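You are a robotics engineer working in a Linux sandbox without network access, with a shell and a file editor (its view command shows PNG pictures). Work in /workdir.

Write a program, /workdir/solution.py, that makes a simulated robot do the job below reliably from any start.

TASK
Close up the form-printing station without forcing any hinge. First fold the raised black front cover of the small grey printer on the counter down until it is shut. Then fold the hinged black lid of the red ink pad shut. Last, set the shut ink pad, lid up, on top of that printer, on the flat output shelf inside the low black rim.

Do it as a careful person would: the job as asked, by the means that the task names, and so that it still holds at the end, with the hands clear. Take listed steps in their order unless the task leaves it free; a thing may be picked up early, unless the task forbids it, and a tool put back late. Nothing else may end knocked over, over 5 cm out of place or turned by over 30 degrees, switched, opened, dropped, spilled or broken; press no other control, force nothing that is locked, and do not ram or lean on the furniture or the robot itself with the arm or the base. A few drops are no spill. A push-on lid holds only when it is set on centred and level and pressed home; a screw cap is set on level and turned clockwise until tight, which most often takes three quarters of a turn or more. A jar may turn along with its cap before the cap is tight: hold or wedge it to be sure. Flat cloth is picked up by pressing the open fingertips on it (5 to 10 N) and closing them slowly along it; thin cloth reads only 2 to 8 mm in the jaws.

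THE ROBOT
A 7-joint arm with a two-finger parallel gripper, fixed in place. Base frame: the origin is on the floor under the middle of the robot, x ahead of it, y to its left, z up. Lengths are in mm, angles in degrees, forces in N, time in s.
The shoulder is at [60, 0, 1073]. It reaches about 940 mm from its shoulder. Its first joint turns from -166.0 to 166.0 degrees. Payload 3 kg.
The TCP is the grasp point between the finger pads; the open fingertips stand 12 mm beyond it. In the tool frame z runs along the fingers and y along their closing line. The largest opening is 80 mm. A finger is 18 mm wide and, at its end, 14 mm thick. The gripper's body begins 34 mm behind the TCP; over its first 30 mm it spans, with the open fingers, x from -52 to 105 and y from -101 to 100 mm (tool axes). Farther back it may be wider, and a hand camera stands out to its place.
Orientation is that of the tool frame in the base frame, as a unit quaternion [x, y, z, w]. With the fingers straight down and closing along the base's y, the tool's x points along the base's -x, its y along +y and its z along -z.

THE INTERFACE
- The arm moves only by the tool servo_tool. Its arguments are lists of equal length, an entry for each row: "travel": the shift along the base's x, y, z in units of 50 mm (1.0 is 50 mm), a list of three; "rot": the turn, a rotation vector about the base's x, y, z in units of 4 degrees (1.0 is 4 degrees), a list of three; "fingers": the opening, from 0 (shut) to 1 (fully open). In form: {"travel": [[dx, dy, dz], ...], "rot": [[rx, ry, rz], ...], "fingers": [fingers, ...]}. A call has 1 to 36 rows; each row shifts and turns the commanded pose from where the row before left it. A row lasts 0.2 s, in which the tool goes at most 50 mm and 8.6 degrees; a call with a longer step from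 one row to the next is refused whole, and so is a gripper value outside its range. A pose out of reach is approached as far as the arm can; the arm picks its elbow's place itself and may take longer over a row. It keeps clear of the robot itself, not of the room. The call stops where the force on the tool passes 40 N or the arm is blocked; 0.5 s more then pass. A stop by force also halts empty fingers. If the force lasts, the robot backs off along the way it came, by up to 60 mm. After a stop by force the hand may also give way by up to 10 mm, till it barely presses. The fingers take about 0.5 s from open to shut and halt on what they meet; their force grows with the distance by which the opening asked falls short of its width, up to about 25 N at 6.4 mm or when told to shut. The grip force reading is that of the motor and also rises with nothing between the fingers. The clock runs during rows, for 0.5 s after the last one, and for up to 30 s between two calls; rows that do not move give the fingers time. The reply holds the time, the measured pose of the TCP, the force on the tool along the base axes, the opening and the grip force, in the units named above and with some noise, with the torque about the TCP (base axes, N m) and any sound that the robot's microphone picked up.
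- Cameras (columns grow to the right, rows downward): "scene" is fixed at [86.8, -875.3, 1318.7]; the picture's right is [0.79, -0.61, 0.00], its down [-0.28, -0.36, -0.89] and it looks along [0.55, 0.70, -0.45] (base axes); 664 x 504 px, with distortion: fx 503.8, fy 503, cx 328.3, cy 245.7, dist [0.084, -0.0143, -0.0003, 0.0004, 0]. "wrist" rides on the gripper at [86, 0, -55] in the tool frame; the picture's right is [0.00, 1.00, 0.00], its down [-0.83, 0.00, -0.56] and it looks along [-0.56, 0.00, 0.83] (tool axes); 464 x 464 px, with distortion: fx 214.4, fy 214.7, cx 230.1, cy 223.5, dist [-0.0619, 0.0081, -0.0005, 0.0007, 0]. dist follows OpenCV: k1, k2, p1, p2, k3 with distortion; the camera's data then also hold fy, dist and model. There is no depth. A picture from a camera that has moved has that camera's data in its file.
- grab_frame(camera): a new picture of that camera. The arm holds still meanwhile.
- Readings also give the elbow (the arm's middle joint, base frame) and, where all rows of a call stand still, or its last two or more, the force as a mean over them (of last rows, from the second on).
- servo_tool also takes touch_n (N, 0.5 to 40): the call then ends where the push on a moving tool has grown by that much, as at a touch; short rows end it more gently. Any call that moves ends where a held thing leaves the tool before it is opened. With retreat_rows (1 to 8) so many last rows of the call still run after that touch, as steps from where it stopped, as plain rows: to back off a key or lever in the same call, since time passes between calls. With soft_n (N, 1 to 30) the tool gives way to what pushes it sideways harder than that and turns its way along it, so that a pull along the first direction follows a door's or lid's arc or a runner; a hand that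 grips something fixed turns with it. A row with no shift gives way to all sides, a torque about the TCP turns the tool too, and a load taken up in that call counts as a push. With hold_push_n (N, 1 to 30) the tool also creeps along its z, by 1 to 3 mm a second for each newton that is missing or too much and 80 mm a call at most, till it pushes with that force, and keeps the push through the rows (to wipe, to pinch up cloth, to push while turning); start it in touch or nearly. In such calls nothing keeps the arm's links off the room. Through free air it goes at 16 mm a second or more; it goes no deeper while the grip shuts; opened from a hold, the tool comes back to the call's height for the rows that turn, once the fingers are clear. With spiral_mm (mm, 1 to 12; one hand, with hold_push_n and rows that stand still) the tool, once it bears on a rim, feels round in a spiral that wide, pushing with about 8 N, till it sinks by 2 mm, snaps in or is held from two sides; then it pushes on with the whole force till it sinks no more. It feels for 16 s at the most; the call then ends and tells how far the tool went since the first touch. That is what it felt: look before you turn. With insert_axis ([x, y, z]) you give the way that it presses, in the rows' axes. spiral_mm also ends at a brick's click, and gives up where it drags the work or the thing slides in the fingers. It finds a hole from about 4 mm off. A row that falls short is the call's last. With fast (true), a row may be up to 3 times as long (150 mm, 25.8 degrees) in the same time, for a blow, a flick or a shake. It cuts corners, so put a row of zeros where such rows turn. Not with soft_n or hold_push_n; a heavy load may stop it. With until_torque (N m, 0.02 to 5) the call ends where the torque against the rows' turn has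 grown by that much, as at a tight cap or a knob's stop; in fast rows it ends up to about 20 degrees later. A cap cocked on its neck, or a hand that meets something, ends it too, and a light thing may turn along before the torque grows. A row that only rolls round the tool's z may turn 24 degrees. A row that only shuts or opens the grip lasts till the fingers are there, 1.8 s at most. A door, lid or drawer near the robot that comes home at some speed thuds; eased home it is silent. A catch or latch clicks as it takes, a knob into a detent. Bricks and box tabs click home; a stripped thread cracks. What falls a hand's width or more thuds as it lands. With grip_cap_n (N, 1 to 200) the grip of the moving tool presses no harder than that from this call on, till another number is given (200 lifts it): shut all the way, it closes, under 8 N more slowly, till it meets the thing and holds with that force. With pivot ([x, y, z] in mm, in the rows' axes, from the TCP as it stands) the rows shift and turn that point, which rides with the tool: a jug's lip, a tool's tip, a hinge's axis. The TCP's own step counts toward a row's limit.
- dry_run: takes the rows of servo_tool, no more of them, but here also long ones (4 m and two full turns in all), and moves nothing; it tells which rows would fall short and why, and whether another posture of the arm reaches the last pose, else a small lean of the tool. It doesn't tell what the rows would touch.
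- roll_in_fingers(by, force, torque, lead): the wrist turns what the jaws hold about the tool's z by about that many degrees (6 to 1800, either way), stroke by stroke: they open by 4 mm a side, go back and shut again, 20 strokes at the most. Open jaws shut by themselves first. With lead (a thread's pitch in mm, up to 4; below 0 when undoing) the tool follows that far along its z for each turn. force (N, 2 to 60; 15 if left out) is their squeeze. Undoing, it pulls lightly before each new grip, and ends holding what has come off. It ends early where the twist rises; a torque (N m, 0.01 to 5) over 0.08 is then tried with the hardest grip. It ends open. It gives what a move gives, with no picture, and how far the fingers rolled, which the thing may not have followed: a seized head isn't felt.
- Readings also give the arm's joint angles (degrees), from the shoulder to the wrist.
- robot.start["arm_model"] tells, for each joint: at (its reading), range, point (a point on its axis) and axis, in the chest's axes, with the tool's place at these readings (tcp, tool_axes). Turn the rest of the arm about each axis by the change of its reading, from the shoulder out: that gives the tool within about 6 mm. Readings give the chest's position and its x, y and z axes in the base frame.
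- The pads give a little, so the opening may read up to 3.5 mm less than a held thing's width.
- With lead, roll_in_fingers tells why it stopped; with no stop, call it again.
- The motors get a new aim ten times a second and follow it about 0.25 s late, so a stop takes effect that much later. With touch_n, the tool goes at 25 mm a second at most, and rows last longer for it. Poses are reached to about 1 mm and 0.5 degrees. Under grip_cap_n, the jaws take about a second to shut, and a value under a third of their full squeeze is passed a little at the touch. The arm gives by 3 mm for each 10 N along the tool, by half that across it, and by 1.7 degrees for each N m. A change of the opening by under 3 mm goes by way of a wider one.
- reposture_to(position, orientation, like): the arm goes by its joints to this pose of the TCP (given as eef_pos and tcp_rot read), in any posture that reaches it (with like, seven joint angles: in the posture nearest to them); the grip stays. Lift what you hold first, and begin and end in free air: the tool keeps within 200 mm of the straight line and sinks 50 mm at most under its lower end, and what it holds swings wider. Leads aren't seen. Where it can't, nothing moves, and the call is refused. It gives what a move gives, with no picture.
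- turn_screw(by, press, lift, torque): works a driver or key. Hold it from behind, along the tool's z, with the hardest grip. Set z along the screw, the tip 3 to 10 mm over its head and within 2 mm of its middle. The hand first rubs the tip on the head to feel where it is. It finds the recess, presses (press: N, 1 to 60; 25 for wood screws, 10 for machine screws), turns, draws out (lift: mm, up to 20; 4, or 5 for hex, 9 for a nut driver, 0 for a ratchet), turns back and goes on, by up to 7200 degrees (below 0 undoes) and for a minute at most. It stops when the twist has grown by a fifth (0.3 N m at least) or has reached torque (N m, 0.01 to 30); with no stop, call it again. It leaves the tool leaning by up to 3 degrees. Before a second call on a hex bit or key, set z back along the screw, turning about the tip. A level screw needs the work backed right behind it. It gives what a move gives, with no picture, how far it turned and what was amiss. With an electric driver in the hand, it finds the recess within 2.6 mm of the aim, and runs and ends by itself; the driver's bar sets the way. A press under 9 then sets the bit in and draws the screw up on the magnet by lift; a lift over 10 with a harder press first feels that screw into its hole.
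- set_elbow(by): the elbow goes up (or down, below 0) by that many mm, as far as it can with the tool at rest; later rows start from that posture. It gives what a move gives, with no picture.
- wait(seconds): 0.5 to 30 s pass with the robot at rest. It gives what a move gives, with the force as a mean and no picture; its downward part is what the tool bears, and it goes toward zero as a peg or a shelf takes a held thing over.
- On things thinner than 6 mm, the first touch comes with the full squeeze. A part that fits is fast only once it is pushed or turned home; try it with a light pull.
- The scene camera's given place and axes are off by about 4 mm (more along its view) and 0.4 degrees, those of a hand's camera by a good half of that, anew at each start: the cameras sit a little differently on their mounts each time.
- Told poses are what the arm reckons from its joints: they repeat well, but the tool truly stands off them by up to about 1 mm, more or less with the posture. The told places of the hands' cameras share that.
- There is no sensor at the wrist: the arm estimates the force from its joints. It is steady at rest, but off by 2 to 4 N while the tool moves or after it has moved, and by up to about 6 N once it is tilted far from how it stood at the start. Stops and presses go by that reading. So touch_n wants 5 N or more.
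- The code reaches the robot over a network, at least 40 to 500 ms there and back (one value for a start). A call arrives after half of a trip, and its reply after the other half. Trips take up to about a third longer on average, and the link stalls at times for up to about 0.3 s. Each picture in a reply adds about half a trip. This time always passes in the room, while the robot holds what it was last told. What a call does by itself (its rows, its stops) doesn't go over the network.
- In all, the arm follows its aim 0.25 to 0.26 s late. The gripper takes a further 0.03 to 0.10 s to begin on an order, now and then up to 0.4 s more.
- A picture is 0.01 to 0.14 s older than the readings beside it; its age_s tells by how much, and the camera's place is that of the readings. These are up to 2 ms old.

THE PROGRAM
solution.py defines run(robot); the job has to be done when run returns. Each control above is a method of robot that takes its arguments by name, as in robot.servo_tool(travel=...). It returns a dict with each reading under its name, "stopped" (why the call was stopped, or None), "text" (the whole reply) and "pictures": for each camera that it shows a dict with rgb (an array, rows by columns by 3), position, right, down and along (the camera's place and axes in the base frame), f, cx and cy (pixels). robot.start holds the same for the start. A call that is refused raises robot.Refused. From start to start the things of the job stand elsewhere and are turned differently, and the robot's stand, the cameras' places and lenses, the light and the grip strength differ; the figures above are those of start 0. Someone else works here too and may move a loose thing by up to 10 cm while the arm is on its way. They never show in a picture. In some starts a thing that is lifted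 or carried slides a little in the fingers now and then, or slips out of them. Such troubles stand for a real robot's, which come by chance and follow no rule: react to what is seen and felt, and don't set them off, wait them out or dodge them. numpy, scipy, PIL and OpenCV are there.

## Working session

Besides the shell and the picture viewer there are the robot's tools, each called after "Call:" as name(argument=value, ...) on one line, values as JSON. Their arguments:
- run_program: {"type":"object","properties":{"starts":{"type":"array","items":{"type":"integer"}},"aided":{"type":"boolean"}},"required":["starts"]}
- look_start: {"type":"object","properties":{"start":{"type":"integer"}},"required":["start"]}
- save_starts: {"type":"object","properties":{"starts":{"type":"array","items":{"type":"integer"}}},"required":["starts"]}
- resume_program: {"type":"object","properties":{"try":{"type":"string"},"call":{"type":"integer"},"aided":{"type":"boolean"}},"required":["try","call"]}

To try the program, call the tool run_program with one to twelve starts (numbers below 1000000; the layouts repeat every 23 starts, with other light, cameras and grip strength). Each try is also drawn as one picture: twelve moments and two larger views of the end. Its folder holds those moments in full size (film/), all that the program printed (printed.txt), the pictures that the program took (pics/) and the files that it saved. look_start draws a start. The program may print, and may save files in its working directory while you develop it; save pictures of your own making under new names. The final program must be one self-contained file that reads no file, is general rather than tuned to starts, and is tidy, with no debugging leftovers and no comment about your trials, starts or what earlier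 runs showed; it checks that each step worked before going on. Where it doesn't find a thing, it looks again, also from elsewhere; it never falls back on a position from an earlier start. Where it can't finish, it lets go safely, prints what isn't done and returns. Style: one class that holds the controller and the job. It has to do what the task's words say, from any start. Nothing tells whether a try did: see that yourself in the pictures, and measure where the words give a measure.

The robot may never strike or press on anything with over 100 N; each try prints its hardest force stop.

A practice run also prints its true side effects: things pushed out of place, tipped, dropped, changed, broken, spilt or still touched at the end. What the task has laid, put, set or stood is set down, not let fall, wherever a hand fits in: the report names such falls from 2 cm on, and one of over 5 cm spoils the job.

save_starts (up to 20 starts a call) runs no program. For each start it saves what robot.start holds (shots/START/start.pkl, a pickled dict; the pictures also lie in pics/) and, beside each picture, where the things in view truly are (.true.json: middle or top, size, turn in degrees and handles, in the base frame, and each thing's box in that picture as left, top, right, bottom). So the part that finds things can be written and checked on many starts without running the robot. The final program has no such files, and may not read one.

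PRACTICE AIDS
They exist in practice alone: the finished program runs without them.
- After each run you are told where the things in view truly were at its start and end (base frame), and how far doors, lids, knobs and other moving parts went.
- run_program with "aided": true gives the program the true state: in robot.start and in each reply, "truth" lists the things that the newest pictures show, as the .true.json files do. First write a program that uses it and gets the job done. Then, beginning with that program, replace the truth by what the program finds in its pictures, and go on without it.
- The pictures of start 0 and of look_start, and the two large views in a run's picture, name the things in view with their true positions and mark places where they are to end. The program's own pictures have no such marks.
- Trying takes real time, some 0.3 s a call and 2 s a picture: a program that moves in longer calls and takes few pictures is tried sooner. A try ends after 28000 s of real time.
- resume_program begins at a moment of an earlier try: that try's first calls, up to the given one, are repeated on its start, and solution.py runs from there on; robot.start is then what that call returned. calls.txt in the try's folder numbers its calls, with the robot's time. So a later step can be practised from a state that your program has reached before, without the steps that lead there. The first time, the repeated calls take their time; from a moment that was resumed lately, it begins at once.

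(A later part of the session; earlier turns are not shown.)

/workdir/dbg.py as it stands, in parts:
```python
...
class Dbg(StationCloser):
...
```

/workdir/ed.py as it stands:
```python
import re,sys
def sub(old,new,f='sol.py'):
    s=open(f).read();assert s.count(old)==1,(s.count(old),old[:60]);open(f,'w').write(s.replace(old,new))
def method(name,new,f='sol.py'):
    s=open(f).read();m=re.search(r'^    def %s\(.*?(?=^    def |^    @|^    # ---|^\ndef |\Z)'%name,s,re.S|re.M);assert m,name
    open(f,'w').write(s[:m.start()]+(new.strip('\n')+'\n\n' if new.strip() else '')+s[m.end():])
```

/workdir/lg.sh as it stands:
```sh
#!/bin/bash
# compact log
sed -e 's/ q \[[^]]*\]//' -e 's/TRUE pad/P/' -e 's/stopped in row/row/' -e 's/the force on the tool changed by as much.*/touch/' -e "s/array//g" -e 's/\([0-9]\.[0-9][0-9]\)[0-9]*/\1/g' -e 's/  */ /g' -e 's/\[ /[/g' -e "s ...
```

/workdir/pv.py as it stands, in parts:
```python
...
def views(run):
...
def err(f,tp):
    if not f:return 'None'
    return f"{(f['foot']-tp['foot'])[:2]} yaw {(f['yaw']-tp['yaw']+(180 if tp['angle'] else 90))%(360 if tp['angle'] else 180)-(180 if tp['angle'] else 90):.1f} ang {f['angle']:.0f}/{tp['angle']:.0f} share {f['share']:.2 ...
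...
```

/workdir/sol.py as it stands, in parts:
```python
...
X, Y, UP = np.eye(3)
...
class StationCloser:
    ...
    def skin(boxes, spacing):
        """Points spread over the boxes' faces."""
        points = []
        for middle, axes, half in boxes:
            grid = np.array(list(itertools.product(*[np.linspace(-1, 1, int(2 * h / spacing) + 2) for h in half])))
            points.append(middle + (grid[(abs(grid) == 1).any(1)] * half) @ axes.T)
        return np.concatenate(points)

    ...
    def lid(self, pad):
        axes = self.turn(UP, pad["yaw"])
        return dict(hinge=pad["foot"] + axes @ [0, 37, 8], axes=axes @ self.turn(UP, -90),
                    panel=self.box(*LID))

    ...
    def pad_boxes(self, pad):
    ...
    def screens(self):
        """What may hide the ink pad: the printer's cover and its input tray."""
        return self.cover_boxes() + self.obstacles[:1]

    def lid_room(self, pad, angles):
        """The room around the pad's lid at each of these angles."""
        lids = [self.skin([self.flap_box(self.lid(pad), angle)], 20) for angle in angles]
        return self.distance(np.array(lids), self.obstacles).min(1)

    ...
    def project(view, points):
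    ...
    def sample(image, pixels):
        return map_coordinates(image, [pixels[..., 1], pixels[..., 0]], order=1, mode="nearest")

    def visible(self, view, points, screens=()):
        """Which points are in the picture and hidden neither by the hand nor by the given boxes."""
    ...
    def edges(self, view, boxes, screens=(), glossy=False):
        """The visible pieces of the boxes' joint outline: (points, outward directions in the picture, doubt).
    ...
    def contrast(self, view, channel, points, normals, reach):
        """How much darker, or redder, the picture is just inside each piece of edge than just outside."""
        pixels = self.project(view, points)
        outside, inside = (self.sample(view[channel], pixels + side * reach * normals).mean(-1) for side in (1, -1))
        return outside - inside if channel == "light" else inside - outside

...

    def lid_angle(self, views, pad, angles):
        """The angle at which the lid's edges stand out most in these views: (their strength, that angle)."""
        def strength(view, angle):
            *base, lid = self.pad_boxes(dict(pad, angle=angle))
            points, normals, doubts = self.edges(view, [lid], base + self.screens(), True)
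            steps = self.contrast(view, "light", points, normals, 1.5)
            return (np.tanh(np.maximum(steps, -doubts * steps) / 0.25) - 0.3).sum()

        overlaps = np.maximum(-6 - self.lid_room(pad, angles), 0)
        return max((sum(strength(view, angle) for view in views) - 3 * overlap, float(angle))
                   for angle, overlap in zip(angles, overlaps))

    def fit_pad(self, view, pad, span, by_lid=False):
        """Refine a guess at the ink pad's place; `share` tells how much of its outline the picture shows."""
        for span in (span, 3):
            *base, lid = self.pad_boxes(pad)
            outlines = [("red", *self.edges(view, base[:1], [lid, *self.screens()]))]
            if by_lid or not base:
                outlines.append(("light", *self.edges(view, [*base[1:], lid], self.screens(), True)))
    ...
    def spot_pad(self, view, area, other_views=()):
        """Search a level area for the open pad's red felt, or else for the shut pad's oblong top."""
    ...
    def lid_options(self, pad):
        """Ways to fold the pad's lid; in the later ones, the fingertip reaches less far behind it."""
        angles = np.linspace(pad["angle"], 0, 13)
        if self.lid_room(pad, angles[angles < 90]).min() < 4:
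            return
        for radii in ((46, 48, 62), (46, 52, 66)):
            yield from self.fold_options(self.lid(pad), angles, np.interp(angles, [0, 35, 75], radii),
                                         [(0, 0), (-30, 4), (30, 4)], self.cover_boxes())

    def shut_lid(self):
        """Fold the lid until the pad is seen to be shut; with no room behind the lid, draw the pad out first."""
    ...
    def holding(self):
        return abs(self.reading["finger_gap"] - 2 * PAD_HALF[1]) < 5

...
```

Call:
run_program(starts=[19,2,13,21], aided=true)

```text
start 19: the program ran to its end; ended at 409 s after 131 calls; force stops 0; side effects: none; picture: runs/041_start19/film.png
truly, at the start (base frame, mm): printer cover middle [341.0, 722.0, 937.0], turned to 80.0 degrees (shut 0.0, open 135.0); ink pad lid middle [394.0, 513.0, 802.0], turned to 105.1 degrees (shut 0.0, open 178.0); ink pad middle [371.0, 559.0, 766.0], turned -154.0 degrees; printer output shelf top [205.0, 856.0, 931.0], turned -45.0 degrees; copy key middle [-290.0, 728.0, 986.0], slid to -0.0 (shut 0.0, open 2.0)
truly, at the end (base frame, mm): printer cover middle [320.0, 743.0, 871.0], turned to -0.0 degrees (shut 0.0, open 135.0); ink pad lid middle [193.0, 831.0, 945.0], turned to -0.0 degrees (shut 0.0, open 178.0); ink pad middle [193.0, 831.0, 937.0], turned 45.0 degrees; printer output shelf top [205.0, 856.0, 931.0], turned -45.0 degrees; form printer middle [284.0, 795.0, 857.0], turned -45.0 degrees; print key middle [318.0, 997.0, 932.0], slid to -0.0 (shut 0.0, open 2.0); form printer plug middle [303.0, 1102.0, 1060.0], turned -45.0 degrees; paper guide middle [305.0, 648.0, 813.0], slid to 0.0 (shut 0.0, open 34.0); printer power switch middle [248.0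, 581.0, 789.0], turned to -12.0 degrees (shut -12.0, open 12.0); form printer cord middle [288.0, 1082.0, 859.0]; wad of forms middle [589.0, 640.0, 1014.0], turned -45.0 degrees; top sheet of the pile middle [594.0, 646.0, 1030.0], its own corners [[420.0, 662.0, 1005.0], [599.0, 472.0, 1056.0], [768.0, 629.0, 1058.0], [588.0, 822.0, 1027.0]], 100% lying open; wad of forms middle [601.0, 653.0, 999.0], turned -45.0 degrees
truly, parts that move: printer cover turns from 0 (shut) to 135 (open) degrees: 80 at the start, -0 to 80 on the way, -0 at the end; ink pad lid turns from 0 (shut) to 178 (open) degrees: 105.1 at the start, -0 to 107.3 on the way, -0 at the end; copy key slides from 0 (shut) to 2 (open) mm: -0 at the start, -0 to -0 on the way, -0 at the end; paper guide slides from 0 (shut) to 34 (open) mm: 0 at the start, 0 to 0 on the way, 0 at the end; printer power switch turns from -12 (shut) to 12 (open) degrees: -12 at the start, -12 to -12 on the way, -12 at the end; print key slides from 0 (shut) to 2 (open) mm: -0 at the start, -0 to -0 on the way, -0 at the end; copier lid turns from 0 (shut) to 80 (open) degrees: -0 at the start, -0 to -0 on the way, -0 at the end; shredder switch turns from -12 (shut) to 12 (open) degrees: -12 at the start, -12 to -12 on the way, -12 at the end
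Done: the cover and the ink pad are shut, and the pad lies on the output shelf.
The pad left the fingers on the way and looks alike either way up: check that its lid is on top.

start 2: the program ran to its end; ended at 303 s after 100 calls; force stops 0; side effects: none; picture: runs/041_start2/film.png
truly, at the start (base frame, mm): printer cover middle [320.0, -802.0, 937.0], turned to 80.0 degrees (shut 0.0, open 135.0); ink pad lid middle [125.0, -733.0, 802.0], turned to 105.1 degrees (shut 0.0, open 178.0); ink pad middle [173.0, -713.0, 766.0], turned 113.0 degrees; printer output shelf top [510.0, -800.0, 931.0], turned -180.0 degrees; copy key middle [770.0, -360.0, 986.0], slid to -0.0 (shut 0.0, open 2.0)
truly, at the end (base frame, mm): printer cover middle [348.0, -802.0, 871.0], turned to -0.0 degrees (shut 0.0, open 135.0); ink pad lid middle [502.0, -751.0, 945.0], turned to -0.0 degrees (shut 0.0, open 178.0); ink pad middle [502.0, -751.0, 937.0], turned -90.0 degrees; printer output shelf top [510.0, -800.0, 931.0], turned 180.0 degrees; form printer middle [411.0, -813.0, 857.0], turned 180.0 degrees; paper guide middle [293.0, -724.0, 813.0], slid to 0.0 (shut 0.0, open 34.0); printer power switch middle [285.0, -636.0, 789.0], turned to -12.0 degrees (shut -12.0, open 12.0); print key middle [530.0, -980.0, 932.0], slid to -0.0 (shut 0.0, open 2.0); copy key middle [770.0, -360.0, 986.0], slid to -0.0 (shut 0.0, open 2.0); form printer plug middle [615.0, -1044.0, 1060.0], turned 180.0 degrees; copier lid middle [930.0, -634.0, 1005.0], turned to -0.0 degrees (shut 0.0, open 80.0); form printer cord middle [612.0, -1019.0, 859.0]
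truly, parts that move: printer cover turns from 0 (shut) to 135 (open) degrees: 80 at the start, -0 to 80 on the way, -0 at the end; ink pad lid turns from 0 (shut) to 178 (open) degrees: 105.1 at the start, -0 to 109.3 on the way, -0 at the end; copy key slides from 0 (shut) to 2 (open) mm: -0 at the start, -0 to -0 on the way, -0 at the end; paper guide slides from 0 (shut) to 34 (open) mm: 0 at the start, 0 to 0 on the way, 0 at the end; printer power switch turns from -12 (shut) to 12 (open) degrees: -12 at the start, -12 to -12 on the way, -12 at the end; print key slides from 0 (shut) to 2 (open) mm: -0 at the start, -0 to -0 on the way, -0 at the end; shredder switch turns from -12 (shut) to 12 (open) degrees: -12 at the start, -12 to -12 on the way, -12 at the end; copier lid turns from 0 (shut) to 80 (open) degrees: -0 at the start, -0 to -0 on the way, -0 at the end
Done: the cover and the ink pad are shut, and the pad lies on the output shelf.
The pad left the fingers on the way and looks alike either way up: check that its lid is on top.

start 13: the program ran to its end; ended at 260 s after 82 calls; force stops 0; side effects: none; picture: runs/041_start13/film.png
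truly, at the start (base frame, mm): printer cover middle [752.0, 170.0, 937.0], turned to 80.0 degrees (shut 0.0, open 135.0); ink pad lid middle [650.0, -29.0, 802.0], turned to 105.1 degrees (shut 0.0, open 178.0); ink pad middle [640.0, 22.0, 766.0], turned -169.0 degrees; printer output shelf top [750.0, 360.0, 931.0], turned -90.0 degrees; printer power switch middle [586.0, 135.0, 789.0], turned to -12.0 degrees (shut -12.0, open 12.0)
truly, at the end (base frame, mm): printer cover middle [752.0, 198.0, 871.0], turned to -0.0 degrees (shut 0.0, open 135.0); ink pad lid middle [724.0, 353.0, 945.0], turned to -0.0 degrees (shut 0.0, open 178.0); ink pad middle [724.0, 353.0, 937.0], turned 0.0 degrees; printer output shelf top [750.0, 360.0, 931.0], turned -90.0 degrees; form printer middle [763.0, 261.0, 857.0], turned -90.0 degrees; print key middle [930.0, 380.0, 932.0], slid to -0.0 (shut 0.0, open 2.0); form printer plug middle [994.0, 465.0, 1060.0], turned -90.0 degrees; paper guide middle [674.0, 142.0, 813.0], slid to 0.0 (shut 0.0, open 34.0); printer power switch middle [586.0, 135.0, 789.0], turned to -12.0 degrees (shut -12.0, open 12.0); form printer cord middle [969.0, 461.0, 859.0]; wad of forms middle [869.0, -64.0, 1014.0], turned -90.0 degrees; top sheet of the pile middle [877.0, -64.0, 1030.0], its own corners [[765.0, 71.0, 1005.0], [757.0, -190.0, 1056.0], [988.0, -198.0, 1058.0], [997.0, 66.0, 1027.0]], 100% lying open
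truly, parts that move: printer cover turns from 0 (shut) to 135 (open) degrees: 80 at the start, -0 to 80 on the way, -0 at the end; ink pad lid turns from 0 (shut) to 178 (open) degrees: 105.1 at the start, -0 to 106.2 on the way, -0 at the end; printer power switch turns from -12 (shut) to 12 (open) degrees: -12 at the start, -12 to -12 on the way, -12 at the end; print key slides from 0 (shut) to 2 (open) mm: -0 at the start, -0 to -0 on the way, -0 at the end; paper guide slides from 0 (shut) to 34 (open) mm: 0 at the start, 0 to 0 on the way, 0 at the end; shredder switch turns from -12 (shut) to 12 (open) degrees: -12 at the start, -12 to -12 on the way, -12 at the end; copy key slides from 0 (shut) to 2 (open) mm: -0 at the start, -0 to -0 on the way, -0 at the end
Done: the cover and the ink pad are shut, and the pad lies on the output shelf.

start 21: the program ran to its end; ended at 236 s after 74 calls; force stops 0; side effects: none; picture: runs/041_start21/film.png
truly, at the start (base frame, mm): printer cover middle [802.0, 270.0, 937.0], turned to 80.0 degrees (shut 0.0, open 135.0); ink pad lid middle [620.0, 120.0, 802.0], turned to 105.1 degrees (shut 0.0, open 178.0); ink pad middle [672.0, 120.0, 766.0], turned 90.0 degrees; printer output shelf top [800.0, 460.0, 931.0], turned -90.0 degrees
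truly, at the end (base frame, mm): printer cover middle [802.0, 298.0, 871.0], turned to -0.0 degrees (shut 0.0, open 135.0); ink pad lid middle [754.0, 452.0, 945.0], turned to -0.0 degrees (shut 0.0, open 178.0); ink pad middle [754.0, 452.0, 937.0], turned 0.0 degrees; printer output shelf top [800.0, 460.0, 931.0], turned -90.0 degrees; form printer middle [813.0, 361.0, 857.0], turned -90.0 degrees; paper guide middle [724.0, 243.0, 813.0], slid to 0.0 (shut 0.0, open 34.0); printer power switch middle [636.0, 235.0, 789.0], turned to -12.0 degrees (shut -12.0, open 12.0); print key middle [980.0, 480.0, 932.0], slid to -0.0 (shut 0.0, open 2.0); form printer plug middle [1044.0, 565.0, 1060.0], turned -90.0 degrees; copier lid middle [634.0, 880.0, 1005.0], turned to -0.0 degrees (shut 0.0, open 80.0); form printer cord middle [1019.0, 562.0, 859.0]
truly, parts that move: printer cover turns from 0 (shut) to 135 (open) degrees: 80 at the start, -0 to 80 on the way, -0 at the end; ink pad lid turns from 0 (shut) to 178 (open) degrees: 105.1 at the start, -0 to 107.8 on the way, -0 at the end; paper guide slides from 0 (shut) to 34 (open) mm: 0 at the start, 0 to 0 on the way, 0 at the end; printer power switch turns from -12 (shut) to 12 (open) degrees: -12 at the start, -12 to -12 on the way, -12 at the end; print key slides from 0 (shut) to 2 (open) mm: -0 at the start, -0 to -0 on the way, -0 at the end; shredder switch turns from -12 (shut) to 12 (open) degrees: -12 at the start, -12 to -12 on the way, -12 at the end; copier lid turns from 0 (shut) to 80 (open) degrees: -0 at the start, -0 to -0 on the way, -0 at the end; copy key slides from 0 (shut) to 2 (open) mm: -0 at the start, -0 to -0 on the way, -0 at the end
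Done: the cover and the ink pad are shut, and the pad lies on the output shelf.
```

```bash
cd /workdir && ./lg.sh 041_start19 175 | sed -n '17,200p' | sed -e 's/ cov -*0.0//' -e 's/ F \[[^]]*\]//' -e 's/, insert_axis: [^}]*//' | grep -v '^plan\|^stayed True'
```

```text
 t55.4 n7 at [134.2 -234. 857.7] gap 0.0 P [191.7 -90.5 766. ] yaw -109 tilt 0 lid 105.1 
wrist [63.1 20.1 19.9 139.6 -115.5 59.5 26.6] [56.4 -0.1 26.6 135.1 0.3 49.9 26.2] [71.1 -326.2 962.1] 59.6 None 
spot_pad {foot: ([191.7, -89.1, 760. ]), yaw: 250.73, angle: 105.0, share: 1.0} P [191.7 -90.5 766. ] yaw -109 tilt 0 lid 105.1
HOOK to {foot: ([120., -95., 760.]), yaw: 250.73, angle: 105.0, share: 1.0}
 t67.5 n1 at [71.2 -326.1 961.9] gap 30.0 P [191.7 -90.5 766. ] yaw -109 tilt 0 lid 105.1 
 t70.8 n11 at [254.6 -111.7 865. ] gap 30.0 P [191.7 -90.5 766. ] yaw -109 tilt 0 lid 105.1 
 t73.9 n7 {touch_n: 8} at [247.3 -108.2 831.5] gap 30.0 P [191.7 -90.5 766. ] yaw -109 tilt 0 lid 105.1 
 t75.7 n1 at [247.4 -108.3 831.5] gap 6.6 P [191. -89.8 766. ] yaw -110 tilt 0 lid 106.2 
 t79.7 n15 {touch_n: 12} at [174.9 -115.1 831.7] gap 6.6 P [118.2 -96.4 766. ] yaw -109 tilt 0 lid 106.7 
 t81.5 n1 at [174.9 -115.1 831.7] gap 29.6 P [118.2 -96.4 766. ] yaw -109 tilt 0 lid 106.6 
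 t83.1 n3 at [184. -118.1 865.8] gap 29.6 P [118.2 -96.4 766. ] yaw -109 tilt 0 lid 106.6 
HOOK over
 t87.5 n16 at [278.6 -160.8 916.6] gap 29.6 P [118.2 -96.4 766. ] yaw -109 tilt 0 lid 106.6 
spot_pad {foot: ([113.4, -100.2, 760. ]), yaw: 70.56, angle: 5.0, share: 0.53} P [118.2 -96.4 766. ] yaw -109 tilt 0 lid 106.6
 t94.8 n15 at [145.4 -195.5 930.8] gap 29.6 P [118.2 -96.4 766. ] yaw -109 tilt 0 lid 106.6 
wrist [119.6 21. -42.1 124.5 136.6 -3.4 -72.2] [118. 0.2 -40.5 134.8 0.1 50.3 -72.4] [108.9 -299.1 962. ] 99.5 None 
spot_pad {foot: ([117.5, -96.7, 760. ]), yaw: 251.6, angle: 104.5, share: 0.57} P [118.2 -96.4 766. ] yaw -109 tilt 0 lid 106.6
 t108.1 n13 at [-161.3 -119.7 1074.8] gap 29.6 P [118.2 -96.4 766. ] yaw -109 tilt 0 lid 106.6 
spot_pad {foot: ([-129.2, 82.1, 931. ]), yaw: 180.99, angle: 0, share: 0.5} P [118.2 -96.4 766. ] yaw -109 tilt 0 lid 106.6
 t113.5 n15 at [124.4 -171.6 891.8] gap 29.6 P [118.2 -96.4 766. ] yaw -109 tilt 0 lid 106.6 
spot_pad {foot: ([118.7, -95.3, 760. ]), yaw: 70.08, angle: 5.0, share: 0.56} P [118.2 -96.4 766. ] yaw -109 tilt 0 lid 106.6
 t120.0 n5 at [53.7 -221.7 885.4] gap 29.6 P [118.2 -96.4 766. ] yaw -109 tilt 0 lid 106.6 
spot_pad {foot: ([124.3, -97.7, 760. ]), yaw: 250.02, angle: 101.0, share: 0.94} P [118.2 -96.4 766. ] yaw -109 tilt 0 lid 106.6
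elbow [122.5 25.2 -36.9 127.8 -81.3 36.6 37.1] [114.3 23.3 -28.2 127.6 -84.1 40. 37.8] time: 126.6
eef_pos: [180.6, 564.1, 884.5]
tcp_rot: [0.78, -0.40, 0.30, -0.36]
contact_force: [-1.3, 0.3, -2.4]
moment: [-0.23, 0.0, -0.12]
finger_gap: 29.6
finger_force: 0.1
joint angles: [114.3,
 t128.4 n1 at [53.7 -222. 884.5] gap 0.0 P [118.2 -96.4 766. ] yaw -109 tilt 0 lid 106.6 
 t130.7 n1 at [53.7 -222. 885. ] gap 30.0 P [118.2 -96.4 766. ] yaw -109 tilt 0 lid 106.6 
 t135.5 n18 at [177.2 -126.7 866.5] gap 30.0 P [118.2 -96.4 766. ] yaw -109 tilt 0 lid 106.6 
stayed False {foot: ([111.8, -94.3, 760. ]), yaw: 253.23, angle: 101.0, share: 0.77} P [118.2 -96.4 766. ] yaw -109 tilt 0 lid 106.6
 t138.7 n7 at [159.6 -220.4 869.5] gap 30.0 P [118.2 -96.4 766. ] yaw -109 tilt 0 lid 106.6 
spot_pad {foot: ([117.5, -93.8, 760. ]), yaw: 70.31, angle: 20.0, share: 0.52} P [118.2 -96.4 766. ] yaw -109 tilt 0 lid 106.6
 t145.7 n12 at [53.1 -230.2 849.6] gap 30.0 P [118.2 -96.4 766. ] yaw -109 tilt 0 lid 106.6 
spot_pad {foot: ([123.2, -96.4, 760. ]), yaw: 249.86, angle: 101.0, share: 0.9} P [118.2 -96.4 766. ] yaw -109 tilt 0 lid 106.6
 t152.7 n1 at [53.1 -230.2 849.7] gap 0.0 P [118.2 -96.4 766. ] yaw -109 tilt 0 lid 106.6 
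 t155.1 n1 at [53.1 -230.2 849.6] gap 30.0 P [118.2 -96.4 766. ] yaw -109 tilt 0 lid 106.6 
 t160.1 n19 at [176.3 -124.9 865.7] gap 30.0 P [118.2 -96.4 766. ] yaw -109 tilt 0 lid 106.6 
stayed False {foot: ([114.2, -94.6, 760. ]), yaw: 251.76, angle: 101.0, share: 0.78} P [118.2 -96.4 766. ] yaw -109 tilt 0 lid 106.6
 t164.4 n12 at [207.8 -171.9 922.6] gap 30.0 P [118.2 -96.4 766. ] yaw -109 tilt 0 lid 106.6 
spot_pad {foot: ([152.9, -108.7, 760. ]), yaw: 71.15, angle: 0, share: 0.57} P [118.2 -96.4 766. ] yaw -109 tilt 0 lid 106.6
 t175.5 n14 at [-126.4 -129.1 1081.2] gap 30.0 P [118.2 -96.4 766. ] yaw -109 tilt 0 lid 106.6 
spot_pad {foot: ([-129.7, 84.3, 931. ]), yaw: 0.35, angle: 0, share: 0.47} P [118.2 -96.4 766. ] yaw -109 tilt 0 lid 106.6
 t180.5 n13 at [189.5 -209.7 999.8] gap 30.0 P [118.2 -96.4 766. ] yaw -109 tilt 0 lid 106.6 
spot_pad {foot: ([114.9, -94.6, 760. ]), yaw: 70.46, angle: 5.0, share: 0.91} P [118.2 -96.4 766. ] yaw -109 tilt 0 lid 106.6
 t185.8 n7 at [115.7 -237. 867.6] gap 30.0 P [118.2 -96.4 766. ] yaw -109 tilt 0 lid 106.6 
wrist [90. 15.1 -12.7 139.4 -140.9 35.1 26. ] [82.4 -0.1 -5.1 135.1 -0.2 49.8 26. ] [109.8 -298.7 962.1] 190.5 None 
spot_pad {foot: ([114.9, -94.6, 760. ]), yaw: 70.46, angle: 5.0, share: 0.91} P [118.2 -96.4 766. ] yaw -109 tilt 0 lid 106.6
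 t196.7 n1 at [109.9 -298.8 962. ] gap 0.0 P [118.2 -96.4 766. ] yaw -109 tilt 0 lid 106.6 
 t204.8 n10 at [221.6 -91.4 1032.3] gap 0.0 P [118.2 -96.4 766. ] yaw -109 tilt 0 lid 106.6 
spot_pad {foot: ([116.1, -97.3, 760. ]), yaw: 70.22, angle: 5.0, share: 0.75} P [118.2 -96.4 766. ] yaw -109 tilt 0 lid 106.6
 t210.8 n9 at [84.3 -191.6 931.1] gap 0.0 P [118.2 -96.4 766. ] yaw -109 tilt 0 lid 106.6 
spot_pad {foot: ([124. , -100.7, 760. ]), yaw: 251.63, angle: 101.0, share: 0.72} P [118.2 -96.4 766. ] yaw -109 tilt 0 lid 106.6
 t217.5 n1 at [84.3 -191.6 931.1] gap 30.0 P [118.2 -96.4 766. ] yaw -109 tilt 0 lid 106.6 
 t220.5 n9 at [178.1 -127.9 866.3] gap 30.0 P [118.2 -96.4 766. ] yaw -109 tilt 0 lid 106.6 
 t223.6 n7 {touch_n: 8} at [174.5 -117.5 832.3] gap 30.0 P [118.2 -96.4 766. ] yaw -109 tilt 0 lid 106.6 
 t225.3 n1 at [174.6 -117.6 832.3] gap 7.0 P [117.5 -97.1 766. ] yaw -108 tilt 0 lid 106.9 
 t230.7 n22 {touch_n: 12} at [279.6 -132.8 832.1] gap 7.0 P [222.9 -111.6 766. ] yaw -109 tilt 0 lid 107.3 
 t232.5 n1 at [280.5 -132.8 832. ] gap 30.0 P [222.9 -111.6 766. ] yaw -109 tilt 0 lid 107.3 
 t234.1 n3 at [283.9 -143.9 865.5] gap 30.0 P [222.9 -111.6 766. ] yaw -109 tilt 0 lid 107.3 
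 t244.0 n39 at [230.6 -137.9 918.8] gap 30.0 P [222.9 -111.6 766. ] yaw -109 tilt 0 lid 107.3 
spot_pad {foot: ([222.2, -112.3, 760. ]), yaw: 251.67, angle: 106.5, share: 0.89} P [222.9 -111.6 766. ] yaw -109 tilt 0 lid 107.3
 t249.6 n7 at [240.1 -240.6 889.4] gap 30.0 P [222.9 -111.6 766. ] yaw -109 tilt 0 lid 107.3 
wrist [-5.3 11.5 63.7 147.2 -145.6 28.7 -98.2] [-9.6 0. 68. 134.9 0. 50.1 -98.1] [255.8 -236.7 962.2] 254.5 None 
spot_pad {foot: ([222.2, -112.3, 760. ]), yaw: 251.67, angle: 106.5, share: 0.89} P [222.9 -111.6 766. ] yaw -109 tilt 0 lid 107.3
elbow [-9.6 0. 68. 134.9 0. 50.1 -98.1] [-9.6 0. 68. 134.9 -0.1 50.1 -98.1] time: 260.3
eef_pos: [312.5, 410.5, 962.1]
tcp_rot: [0.97, -0.20, -0.01, 0.04]
contact_force: [1.1, 0.2, -0.1]
moment: [0.08, -0.03, -0.04]
finger_gap: 30.0
finger_force: 0.0
joint angles: [-9.6, 
 t262.1 n1 at [255.8 -236.7 962.1] gap 0.0 P [222.9 -111.6 766. ] yaw -109 tilt 0 lid 107.3 
 t267.3 n6 at [309.1 -141.3 861.9] gap 0.0 P [222.9 -111.6 766. ] yaw -109 tilt 0 lid 107.3 
 t270.0 n6 {touch_n: 8} at [309.1 -141.2 833.3] gap 0.0 P [222.9 -111.6 766. ] yaw -109 tilt 0 lid 107.3 
 t279.6 n36 {touch_n: 9} at [200.1 -107.5 795.8] gap 0.0 P [215.8 -110.2 766. ] yaw -108 tilt 0 lid 5.4 
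 t284.6 n30 {touch_n: 5} at [200.1 -107.5 790.2] gap 0.0 P [215.8 -110.2 766. ] yaw -108 tilt 0 lid -0.0 HEARD thud STOP row 21: touch
 t286.6 n5 at [200.3 -112.8 839.1] gap 0.0 P [215.8 -110.2 766. ] yaw -108 tilt 0 lid -0.0 
fold True shut pose [200.1 -107.1 790.9]
 t288.8 n5 at [165.6 -160.5 916.3] gap 0.0 P [215.8 -110.2 766. ] yaw -108 tilt 0 lid -0.0 
spot_pad {foot: ([216.3, -109.6, 760. ]), yaw: 72.64, angle: 0, share: 0.8} P [215.8 -110.2 766. ] yaw -108 tilt 0 lid -0.0
grasp (90, 8) None 0.1 s
 t298.9 n19 at [216.5 -109.6 813. ] gap 0.0 P [215.8 -110.2 766. ] yaw -108 tilt 0 lid -0.0 
 t301.4 n5 {touch_n: 8} at [215.9 -108.8 792.2] gap 0.0 P [215.8 -110.2 766. ] yaw -108 tilt 0 lid -0.0 
 t304.1 n13 {touch_n: 5} at [215.8 -109.2 788. ] gap 0.0 P [215.8 -110.2 766. ] yaw -108 tilt 0 lid -0.0 STOP row 9: touch
 t305.7 n3 {hold_push_n: 7} at [228.6 -113.2 788.1] gap 0.0 P [227.9 -113.7 766. ] yaw -108 tilt 0 lid -0.0 
 t307.3 n3 at [229.9 -115.1 819.5] gap 0.0 P [227.9 -113.7 766. ] yaw -108 tilt 0 lid -0.0 
 t311.5 n15 at [164.9 -160.5 916.2] gap 0.0 P [227.9 -113.7 766. ] yaw -108 tilt 0 lid -0.0 
spot_pad {foot: ([228.6, -113.5, 760. ]), yaw: 72.33, angle: 0, share: 0.85} P [227.9 -113.7 766. ] yaw -108 tilt 0 lid -0.0
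grasp (90, 6) None 0.1 s
 t314.7 n1 at [164.9 -160.5 916.2] gap 69.4 P [227.9 -113.7 766. ] yaw -108 tilt 0 lid -0.0 
 t318.1 n11 at [229.4 -114. 813.5] gap 69.4 P [227.9 -113.7 766. ] yaw -108 tilt 0 lid -0.0 
 t320.6 n5 {touch_n: 8} at [228.5 -113.3 791.7] gap 69.4 P [227.9 -113.7 766. ] yaw -108 tilt 0 lid -0.0 
 t323.1 n13 {touch_n: 5} at [228.6 -113.5 788. ] gap 69.4 P [227.9 -113.7 766. ] yaw -108 tilt 0 lid -0.0 STOP row 9: touch
 t333.8 n45 {hold_push_n: 7} at [227.3 -112.6 787.8] gap 69.4 P [227.9 -110.9 766. ] yaw 3 tilt 0 lid -0.0 
 t335.4 n3 at [228.4 -113.1 819.9] gap 69.4 P [227.9 -110.9 766. ] yaw 3 tilt 0 lid -0.0 
 t337.8 n6 at [254.4 -184. 910. ] gap 69.4 P [227.9 -110.9 766. ] yaw 3 tilt 0 lid -0.0 
spot_pad {foot: ([226.4, -111. , 760. ]), yaw: 3.63, angle: 0, share: 1.0} P [227.9 -110.9 766. ] yaw 3 tilt 0 lid -0.0
elbow [-4.6 20.4 50.7 136.7 -92.6 4.7 -124.7] [36.6 13.4 7.9 136.8 -85.5 -7.5 -124.9] time: 341.8
eef_pos: [349.1, 448.8, 910.3]
tcp_rot: [0.75, 0.59, 0.25, -0.11]
contact_force: [-0.4, 0.8, -0.5]
moment: [-0.1, 0.14, 0.02]
finger_gap: 69.4
finger_force: 0.0
joint angles: [36.6, 13.
grasp (90, 4) (([0. , 0. , 15.6]), ([0.5, 0. , -0.9]), ([0.9, 0. , 0.5]), ([-127. , 0. , 946.6]), ([0. , 0.9, 0.5]), 15.5, 45) 0.4 s
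 t343.8 n1 at [254.5 -183.7 910.2] gap 79.6 P [227.9 -110.9 766. ] yaw 3 tilt 0 lid -0.0 
 t349.0 n20 at [203.7 -114.1 814.7] gap 79.6 P [227.9 -110.9 766. ] yaw 3 tilt 0 lid -0.0 
 t351.1 n3 at [215.3 -111.5 798.3] gap 79.6 P [227.9 -110.9 766. ] yaw 3 tilt 0 lid -0.0 
 t353.9 n9 {touch_n: 7} at [228.1 -111.4 776.3] gap 79.6 P [227.9 -110.9 766. ] yaw 3 tilt 0 lid -0.0 
 t355.6 n1 at [228. -111.3 776.4] gap 71.8 P [227.9 -110.9 766. ] yaw 3 tilt 0 lid -0.0 
 t361.9 n45 at [229.4 -110.5 986.1] gap 0.0 P [205.2 -96.8 766. ] yaw 128 tilt 0 lid -0.0 STOP row 24: the held thing left the tool; the commanded 
 t364.1 n5 at [222.1 -192.5 908.2] gap 0.0 P [205.2 -96.8 766. ] yaw 128 tilt 0 lid -0.0 
spot_pad {foot: ([204.2, -97.4, 760. ]), yaw: 128.49, angle: 0, share: 0.9} P [205.2 -96.8 766. ] yaw 128 tilt 0 lid -0.0
grasp (90, 4) (([0. , 0. , 15.6]), ([0.5, -0. , -0.9]), ([-0.9, 0. , -0.5]), ([-127. , -25. , 946.6]), ([-0. , -0.9, -0.5]), 7.3, 40) 0.3 s
 t367.4 n1 at [222. -192.4 908.2] gap 80.0 P [205.2 -96.8 766. ] yaw 128 tilt 0 lid -0.0 
 t373.2 n23 at [218.6 -114.6 813.8] gap 80.0 P [205.2 -96.8 766. ] yaw 128 tilt 0 lid -0.0 
 t375.1 n2 at [212. -106.9 797.4] gap 80.0 P [205.2 -96.8 766. ] yaw 128 tilt 0 lid -0.0 
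 t377.9 n9 {touch_n: 7} at [203.8 -97.5 775.9] gap 80.0 P [205.2 -96.8 766. ] yaw 128 tilt 0 lid -0.0 
 t379.7 n1 at [203.8 -97.5 776. ] gap 71.8 P [205.2 -98.3 766. ] yaw 128 tilt 0 lid -0.0 
 t389.7 n40 at [-126.5 -24.7 961.4] gap 71.8 P [-126.7 -25. 940. ] yaw 90 tilt 6 lid 5.0 
 t392.8 n21 {touch_n: 5, grip_cap_n: 8} at [-126.8 -24.6 954.6] gap 71.8 P [-126.7 -25. 937. ] yaw 90 tilt 0 lid -0.0 HEARD thud STOP row 12: touch
 t394.4 n1 at [-126.8 -24.6 954.6] gap 80.0 P [-126.7 -25. 937. ] yaw 90 tilt 0 lid -0.0 
 t396.8 n7 {grip_cap_n: 200} at [-126.7 -24.5 1004.5] gap 80.0 P [-126.7 -25. 937. ] yaw 90 tilt 0 lid -0.0 
 t398.8 n1 at [-126.7 -24.5 1004.4] gap 0.0 P [-126.7 -25. 937. ] yaw 90 tilt 0 lid -0.0 
 t401.4 n8 {touch_n: 8} at [-126.7 -24.6 966. ] gap 0.0 P [-126.7 -25. 937. ] yaw 90 tilt 0 lid -0.0 
 t404.5 n13 {touch_n: 5} at [-126.9 -24.7 961.8] gap 0.0 P [-126.7 -25. 937. ] yaw 90 tilt 0 lid -0.0 STOP row 12: touch
 t406.1 n3 at [-126.2 -24.7 996. ] gap 0.0 P [-126.7 -25. 937. ] yaw 90 tilt 0 lid -0.0 
 t408.5 n6 at [-95.6 -63.7 1109.9] gap 0.0 P [-126.7 -25. 937. ] yaw 90 tilt 0 lid -0.0 
spot_pad {foot: ([-125.9, -26.3, 931. ]), yaw: 90.03, angle: 0, share: 1.0} P [-126.7 -25. 937. ] yaw 90 tilt 0 lid -0.0
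```

```bash
cd /workdir && for s in 2 13 21; do echo == $s; ./lg.sh 041_start$s 165 | sed -n '17,200p' | sed -e 's/ cov -*0.0//' -e 's/ F \[[^]]*\]//' -e 's/, insert_axis: [^}]*//' | grep 'spot_pad\|False\|HOOK\|touch_n: 12\|left the\|grasp\|hold_push\|None\|cap_n: 8'; done
```

```text
== 2
wrist [1. 72.6 -61.1 136.7 19.3 -24.3 -61.9] [-0.9 0. -59.2 134.9 0.1 50. -61.9] [74.8 -381.1 962.5] 61.8 None 
spot_pad {foot: ([201.2, -84.1, 760. ]), yaw: 292.54, angle: 104.5, share: 1.0} P [201.7 -86.2 766. ] yaw -67 tilt 0 lid 105.1
HOOK to {foot: ([120., -95., 760.]), yaw: 292.54, angle: 104.5, share: 1.0}
 t84.6 n17 {touch_n: 12} at [180.5 -91.1 832. ] gap 6.6 P [119.7 -97.3 766. ] yaw -67 tilt 0 lid 106.2 
HOOK over
spot_pad {foot: ([117.2, -95.5, 760. ]), yaw: 292.22, angle: 100.0, share: 0.78} P [118.7 -97.3 766. ] yaw -67 tilt 0 lid 106.3
wrist [10.3 76. -60.6 129.1 39.5 -10.6 -75.3] [9.1 -0.1 -59.3 135. -0.3 50. -75.1] [7.7 -428.7 962.2] 103.5 None 
spot_pad {foot: ([116.8, -96.2, 760. ]), yaw: 292.20, angle: 107.0, share: 0.85} P [118.7 -97.3 766. ] yaw -67 tilt 0 lid 106.3
plan None 0.0 s
 t129.8 n23 {touch_n: 12} at [285.4 -91. 831.1] gap 6.7 P [229.7 -116.1 766. ] yaw -67 tilt 0 lid 109.0 
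spot_pad {foot: ([231.2, -115.4, 760. ]), yaw: 292.81, angle: 108.0, share: 0.94} P [229.7 -116.1 766. ] yaw -67 tilt 0 lid 109.3
spot_pad {foot: ([231.2, -115.4, 760. ]), yaw: 292.81, angle: 108.0, share: 0.94} P [229.7 -116.1 766. ] yaw -67 tilt 0 lid 109.3
spot_pad {foot: ([211.4, -119.8, 760. ]), yaw: 111.05, angle: 0, share: 0.87} P [211.7 -121.2 766. ] yaw -69 tilt 0 lid -0.0
grasp (90, 8) None 0.0 s
plan None 0.0 s
plan None 0.0 s
 t197.8 n4 {hold_push_n: 7} at [229. -114.5 787.9] gap 0.0 P [228.7 -116.1 766. ] yaw -69 tilt 0 lid -0.0 
spot_pad {foot: ([228.3, -114.5, 760. ]), yaw: 110.96, angle: 0, share: 0.92} P [228.7 -116.1 766. ] yaw -69 tilt 0 lid -0.0
grasp (90, 6) None 0.0 s
 t221.5 n32 {hold_push_n: 7} at [231.4 -113.4 788.2] gap 69.4 P [231.7 -111.1 766. ] yaw 4 tilt 0 lid -0.0 
wrist [-114.2 22.7 24.9 131.5 -26. -3.1 -188.3] [-111.5 -0.1 22.2 135.1 0.2 49.9 -188.5] [309.3 -317.3 962.2] 228.7 None 
spot_pad {foot: ([230.4, -110.5, 760. ]), yaw: 3.96, angle: 0, share: 1.0} P [231.7 -111.1 766. ] yaw 4 tilt 0 lid -0.0
grasp (90, 4) (([0. , 0. , 15.7]), ([0.6, 0. , -0.8]), ([0.8, 0. , 0.6]), ([-127. , -48. , 946.7]), ([0. , 0.8, 0.6]), 13.9, 44) 0.2 s
 t254.8 n44 at [-126.3 -48.5 962.2] gap 0.0 P [-124.4 -48.8 937. ] yaw 90 tilt 0 lid -0.0 STOP row 23: the held thing left the tool; the com
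spot_pad {foot: ([-126.1, -47.5, 931. ]), yaw: 90.24, angle: 0, share: 1.0} P [-124.4 -48.8 937. ] yaw 90 tilt 0 lid -0.0
grasp (450.0, 4) None 0.0 s
plan None 0.1 s
plan None 5.1 s
spot_pad {foot: ([-126. , -47.7, 931. ]), yaw: 90.24, angle: 0, share: 1.0} P [-124.4 -48.8 937. ] yaw 90 tilt 0 lid -0.0
grasp (450.0, 2) (([0. , 0. , 15.7]), ([0.6, 0. , -0.8]), ([0.8, 0. , 0.6]), ([-127. , -48. , 946.7]), ([0. , 0.8, 0.6]), 3.1, 6) 0.1 s
 t286.1 n21 {touch_n: 5, grip_cap_n: 8} at [-127.6 -48.2 946.8] gap 72.0 P [-127.4 -48.8 937. ] yaw 90 tilt 0 lid 0.0 STOP row 19: touch
spot_pad {foot: ([-128.4, -47.5, 931. ]), yaw: 90.30, angle: 0, share: 1.0} P [-127.4 -48.8 937. ] yaw 90 tilt 0 lid -0.0
== 13
spot_pad {foot: ([203.5, -108.6, 760. ]), yaw: 280.72, angle: 104.0, share: 0.95} P [203.4 -110. 766. ] yaw -79 tilt 0 lid 105.1
wrist [60.2 10.5 -38.7 156.1 -136.4 48.5 44.8] [53.1 -0.1 -31.6 135.1 0. 49.9 44.6] [48.1 -241.2 962. ] 63.8 None 
spot_pad {foot: ([203.3, -108.7, 760. ]), yaw: 280.73, angle: 104.5, share: 0.95} P [203.4 -110. 766. ] yaw -79 tilt 0 lid 105.1
HOOK to {foot: ([120., -95., 760.]), yaw: 280.73, angle: 104.5, share: 0.95}
 t84.5 n17 {touch_n: 12} at [176. -83.9 831.8] gap 6.6 P [119.4 -95.7 766. ] yaw -79 tilt 0 lid 105.0 
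HOOK over
spot_pad {foot: ([116.1, -95.2, 760. ]), yaw: 100.23, angle: 5.0, share: 0.90} P [118.4 -95.7 766. ] yaw -80 tilt 0 lid 104.6
wrist [112.2 72.9 -62.3 156.9 15.5 -25.3 -47.7] [107.9 -0.2 -58. 135. -0.3 50. -47.4] [-143.8 -378.2 962.1] 102.0 None 
spot_pad {foot: ([116.7, -95. , 760. ]), yaw: 279.50, angle: 105.0, share: 0.82} P [118.4 -95.7 766. ] yaw -80 tilt 0 lid 104.6
plan None 0.0 s
 t127.2 n23 {touch_n: 12} at [286.8 -104.3 831.6] gap 6.6 P [228.3 -114.1 766. ] yaw -80 tilt 0 lid 106.2 
spot_pad {foot: ([228.7, -113.5, 760. ]), yaw: 279.59, angle: 103.5, share: 0.94} P [228.3 -114.1 766. ] yaw -80 tilt 0 lid 105.0
spot_pad {foot: ([228.7, -113.5, 760. ]), yaw: 279.59, angle: 103.5, share: 0.94} P [228.3 -114.1 766. ] yaw -80 tilt 0 lid 105.0
spot_pad {foot: ([222.6, -113.9, 760. ]), yaw: 99.77, angle: 0, share: 0.9} P [222.3 -114.1 766. ] yaw -80 tilt 0 lid -0.0
grasp (90, 8) None 0.1 s
 t201.0 n37 {hold_push_n: 7} at [230. -113. 787.1] gap 70.4 P [232.3 -115.1 766. ] yaw 14 tilt 0 lid -0.0 
spot_pad {foot: ([230.1, -114.4, 760. ]), yaw: 14.28, angle: 0, share: 0.95} P [232.3 -115.1 766. ] yaw 14 tilt 0 lid -0.0
grasp (90, 6) (([0. , 0. , 13.7]), ([-0.1, 0. , -1. ]), ([-1. , 0. , 0.1]), ([-127. , -25. , 944.7]), ([-0. , -1. , 0.1]), 11.3, 43) 0.4 s
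 t243.4 n21 {touch_n: 5, grip_cap_n: 8} at [-127.5 -24.9 950. ] gap 71.9 P [-126.3 -24.7 937. ] yaw 90 tilt 0 lid -0.0 STOP row 14: touch
spot_pad {foot: ([-127., -26., 931.]), yaw: 90.0, angle: 0, share: 0.90} P [-127.3 -24.7 937. ] yaw 90 tilt 0 lid -0.0
== 21
wrist [86. 26.5 -52.8 142.5 -117.2 36.5 42.7] [78.3 -0.1 -45. 135.1 -0.5 49.8 43.1] [61.4 -337.4 961.9] 54.4 None 
spot_pad {foot: ([203.6, -128.4, 760. ]), yaw: 179.66, angle: 104.5, share: 0.88} P [204.7 -128.6 766. ] yaw -180 tilt 0 lid 105.1
HOOK to {foot: ([150., -125., 760.]), yaw: 179.66, angle: 104.5, share: 0.88}
 t75.3 n11 {touch_n: 12} at [150.1 -182.5 832.1] gap 6.8 P [152.7 -123.7 766. ] yaw 179 tilt 0 lid 105.7 
HOOK over
spot_pad {foot: ([151.8, -124.2, 760. ]), yaw: 179.68, angle: 105.5, share: 0.85} P [152.7 -123.7 766. ] yaw 179 tilt 0 lid 105.9
wrist [67.7 13. -50.7 137.4 146.1 16.7 -68.5] [64.4 0.1 -47.4 134.9 0. 50.1 -68.6] [183.9 -279.3 961.8] 94.4 None 
spot_pad {foot: ([151.8, -124.3, 760. ]), yaw: 179.75, angle: 105.0, share: 0.85} P [152.7 -123.7 766. ] yaw 179 tilt 0 lid 105.9
plan None 0.0 s
 t116.6 n16 {touch_n: 12} at [230. -172.6 831.3] gap 6.2 P [229.6 -111.5 766. ] yaw -180 tilt 0 lid 107.7 
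spot_pad {foot: ([229.7, -111.4, 760. ]), yaw: 179.92, angle: 114.5, share: 0.85} P [229.6 -112.5 766. ] yaw -180 tilt 0 lid 107.8
spot_pad {foot: ([229.7, -111. , 760. ]), yaw: 180.01, angle: 108.5, share: 0.92} P [229.6 -112.5 766. ] yaw -180 tilt 0 lid 107.8
spot_pad {foot: ([228.5, -111.8, 760. ]), yaw: -0.40, angle: 0, share: 1.0} P [229.6 -110.5 766. ] yaw 179 tilt 0 lid -0.0
grasp (90, 8) (([0. , 0. , 15.2]), ([0.3, 0. , -0.9]), ([0.9, 0. , 0.3]), ([-127. , -48. , 946.2]), ([0. , 0.9, 0.3]), 15.8, 72) 4.3 s
 t218.4 n21 {touch_n: 5, grip_cap_n: 8} at [-127.2 -46.9 948.6] gap 71.9 P [-127.5 -47.3 937. ] yaw 90 tilt 0 lid 0.0 STOP row 15: touch
spot_pad {foot: ([-127.7, -47.2, 931. ]), yaw: 90.30, angle: 0, share: 1.0} P [-127.5 -47.3 937. ] yaw 90 tilt 0 lid -0.0
```

```bash
cd /workdir && export OMP_NUM_THREADS=1 OPENBLAS_NUM_THREADS=1 && python - <<'E'
from ed import *
method('lid_angle','''
    def lid_angle(self, views, pad, angles):
        """The angle at which the lid's edges stand out most in these views: (their strength, that angle).

        It counts against an angle if the lid would hide red that is seen, or would stick in something.
        """
        def strength(view, angle):
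            *base, lid = self.pad_boxes(dict(pad, angle=angle))
            points, normals, doubts = self.edges(view, [lid], base + self.screens(), True)
            steps = self.contrast(view, "light", points, normals, 1.5)
            inner = self.skin([(*lid[:2], 0.8 * lid[2])], 15)
            red = self.sample(view["red"], self.project(view, inner)) > 0.4
            return (np.tanh(np.maximum(steps, -doubts * steps) / 0.25) - 0.3).sum() - 30 * red.mean()

        overlaps = np.maximum(-6 - self.lid_room(pad, angles), 0)
        return max((sum(strength(view, angle) for view in views) - 3 * overlap, float(angle))
                   for angle, overlap in zip(angles, overlaps))
''')
sub('''        """Ways to fold the pad's lid; in the later ones, the fingertip reaches less far behind it."""
        angles = np.linspace(pad["angle"], 0, 13)
        if self.lid_room(pad, angles[angles < 90]).min() < 4:
            return
''','''        """Ways to fold the pad's lid; in the later ones, the fingertip reaches less far behind it.

        There are none where the lid would strike something, if the push also shifts the pad a little.
        """
        angles = np.linspace(pad["angle"], 0, 13)
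        pushed = dict(pad, foot=pad["foot"] + 10 * self.lid(pad)["axes"][:, 0])
        if min(self.lid_room(place, angles[angles < 70]).min() for place in (pad, pushed)) < 2:
            return
''')
E
cat > t53.py <<'E'
from pv import *
import importlib,sol_v6
bad=[0,0];n=0
for run in sys.argv[1:]:
    for k,J,view,tp,v in views(run):
        if not tp or not tp['angle']>20 or v['tag']!='spot' or tp['foot'][2]>800 or not J.visible(view,tp['foot'][None])[0]:continue
        if np.linalg.norm(view['place']-tp['foot'])>400:continue
        O=sol_v6.StationCloser.__new__(sol_v6.StationCloser);O.__dict__=J.__dict__
        R=[X.spot_pad(view,sol.FREE_COUNTER) for X in (O,J)];n+=1
        ok=[bool(f) and np.linalg.norm(f['foot']-tp['foot'])<6 and abs((f['yaw']-tp['yaw']+180)%360-180)<5 and abs(f['angle']-tp['angle'])<7 for f in R]
        for i in (0,1):bad[i]+=not ok[i]
        if not all(ok):print(run,k,(view['place']-tp['foot']).round(),'| old',err(R[0],tp) if not ok[0] else 'ok','| new',err(R[1],tp) if not ok[1] else 'ok',flush=True)
print(n,bad)
E
ls -d runs/*/views.pkl | cut -d/ -f2 | tr '\n' ' '
(timeout 560 python t53.py 041_start19 041_start2 041_start13 041_start21 039_start6 039_start9 039_start5 039_start11 039_start314 040_start7 040_start1 040_start4 > a.txt 2>&1 & timeout 560 python t53.py $(ls -d runs/030*/views.pkl runs/029*/views.pkl | cut -d/ -f2) > b.txt 2>&1; wait); cat a.txt b.txt
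```

```text
004_start0 005_start0 006_start5 007_start0 007_start12 007_start2 008_start0 008_start12 008_start2 008_start3 008_start6 009_start0 009_start12 009_start15 009_start2 010_start1 010_start12 010_start15 010_start3 010_start5 010_start6 011_start12 012_start27 012_start3 012_start30 012_start31 012_start32 012_start33 012_start34 012_start36 015_start10 015_start6 018_start2 018_start27 018_start6 019_start1 019_start17 019_start22 020_start17 020_start21 021_start28 021_start40 021_start44 021_start45 021_start47 022_start0 022_start12 023_start0 023_start12 024_start1 026_start107 026_start108 027_start107 027_start22 027_start6 029_start113 030_start210 030_start212 030_start213 030_start215 030_start218 030_start219 030_start222 030_start223 030_start224 030_start228 030_start229 030_start251 039_start11 039_start19 039_start314 039_start5 039_start6 039_start9 040_start1 040_start4 040_start7 041_start13 041_start19 041_start2 041_start21 041_start19 4 [105. -54. 246.] | old [16.4 -1.5] yaw 15.2 ang 100/107 share 0.62 | new [-3.5  0.2] yaw 179.8 ang 161/107 share 0.68
041_start19 7 [  53. -124.  213.] | old [0.3 0.6] yaw 179.1 ang 173/107 share 0.63 | new [ 6.6 -1.5] yaw -1.3 ang 100/107 share 1.00
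041_start19 10 [  55. -122.  214.] | old [-1.1  2.3] yaw 179.3 ang 51/107 share 0.47 | new ok
041_start19 13 [ 175. -112.  213.] | old [ 37.1 -12.6] yaw -177.6 ang 0/107 share 0.64 | new [ 34.7 -12.3] yaw 180.0 ang 0/107 share 0.58
041_start19 15 [105. -82. 335.] | old [-2.5  1.5] yaw -177.5 ang 41/107 share 0.54 | new [0.9 1.5] yaw -6.1 ang 100/107 share 0.50
041_start19 16 [  58. -152.  193.] | old [-1.5  3.3] yaw 179.3 ang 5/107 share 0.43 | new ok
041_start19 17 [101. -79. 337.] | old [-1.4 -1.6] yaw -179.5 ang 42/107 share 0.47 | new [ 2.5 -1.7] yaw -5.7 ang 98/107 share 0.68
041_start2 4 [102. -55. 245.] | old [-2.1  1.3] yaw 179.8 ang 168/106 share 0.58 | new ok
041_start13 4 [100. -53. 240.] | old [-2.3  0.4] yaw -179.6 ang 5/105 share 0.74 | new ok
041_start21 1 [ 16. -24. 240.] | old [-3.3 -0.2] yaw 0.4 ang 15/105 share 0.69 | new ok
041_start21 2 [  -4. -191.  168.] | old [  2.  -15.4] yaw -2.2 ang 0/105 share 0.41 | new [  2.  -15.4] yaw -2.2 ang 0/105 share 0.41
041_start21 5 [  -0. -188.  172.] | old [  1.3 -24.5] yaw 179.8 ang 0/106 share 0.50 | new [  0.1 -24.9] yaw -178.8 ang 0/106 share 0.50
039_start9 1 [ -4. -55. 239.] | old [0.  0.9] yaw -179.9 ang 12/105 share 0.55 | new ok
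039_start5 2 [  -2. -193.  172.] | old [-4.8 -9.7] yaw -166.5 ang 0/105 share 0.55 | new [-4.8 -9.7] yaw -166.5 ang 0/105 share 0.55
039_start11 2 [   1. -190.  169.] | old [ -0.8 -16.1] yaw -2.9 ang 0/105 share 0.55 | new [ -0.8 -16.1] yaw -2.9 ang 0/105 share 0.55
039_start314 2 [  -2. -192.  173.] | old [ -7.  -23.4] yaw -2.0 ang 0/105 share 0.73 | new [ -7.  -23.4] yaw -2.0 ang 0/105 share 0.73
43 [16, 10]
029_start113 1 [ 15. -24. 245.] | old [ 0.8 -0.3] yaw 0.3 ang 87/105 share 0.87 | new [ 0.8 -0.3] yaw 0.3 ang 87/105 share 0.87
029_start113 9 [ 14. -26. 245.] | old [-0.6  0.1] yaw 0.2 ang 88/106 share 0.89 | new [-0.6  0.1] yaw 0.2 ang 88/106 share 0.89
3 [2, 2]
```

```bash
cd /workdir && cat > hook7.py <<'E'
# test hook: the first grip holds only the lid
_tk=Dbg.take
def _take(s,grasp):
    s.n=getattr(s,'n',0)+1
    if s.n==1:grasp=dict(grasp,position=grasp['position']+7.5*UP)
    return _tk(s,grasp)
Dbg.take=_take
_fo=Dbg.follow
def _follow(s,path,rest=1,**k):
    if len(path)>30 and s.holding() and s.gap==0 and not k:
        for part in np.array_split(np.arange(len(path)),len(path)//5):
            r=_fo(s,[path[i] for i in part],rest=0)
            if r:return r
        return _fo(s,path[-1:],rest=rest)
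    return _fo(s,path,rest,**k)
Dbg.follow=_follow
E
cat sol.py dbg.py hook7.py > solution.py
```

```text
(no output)
```

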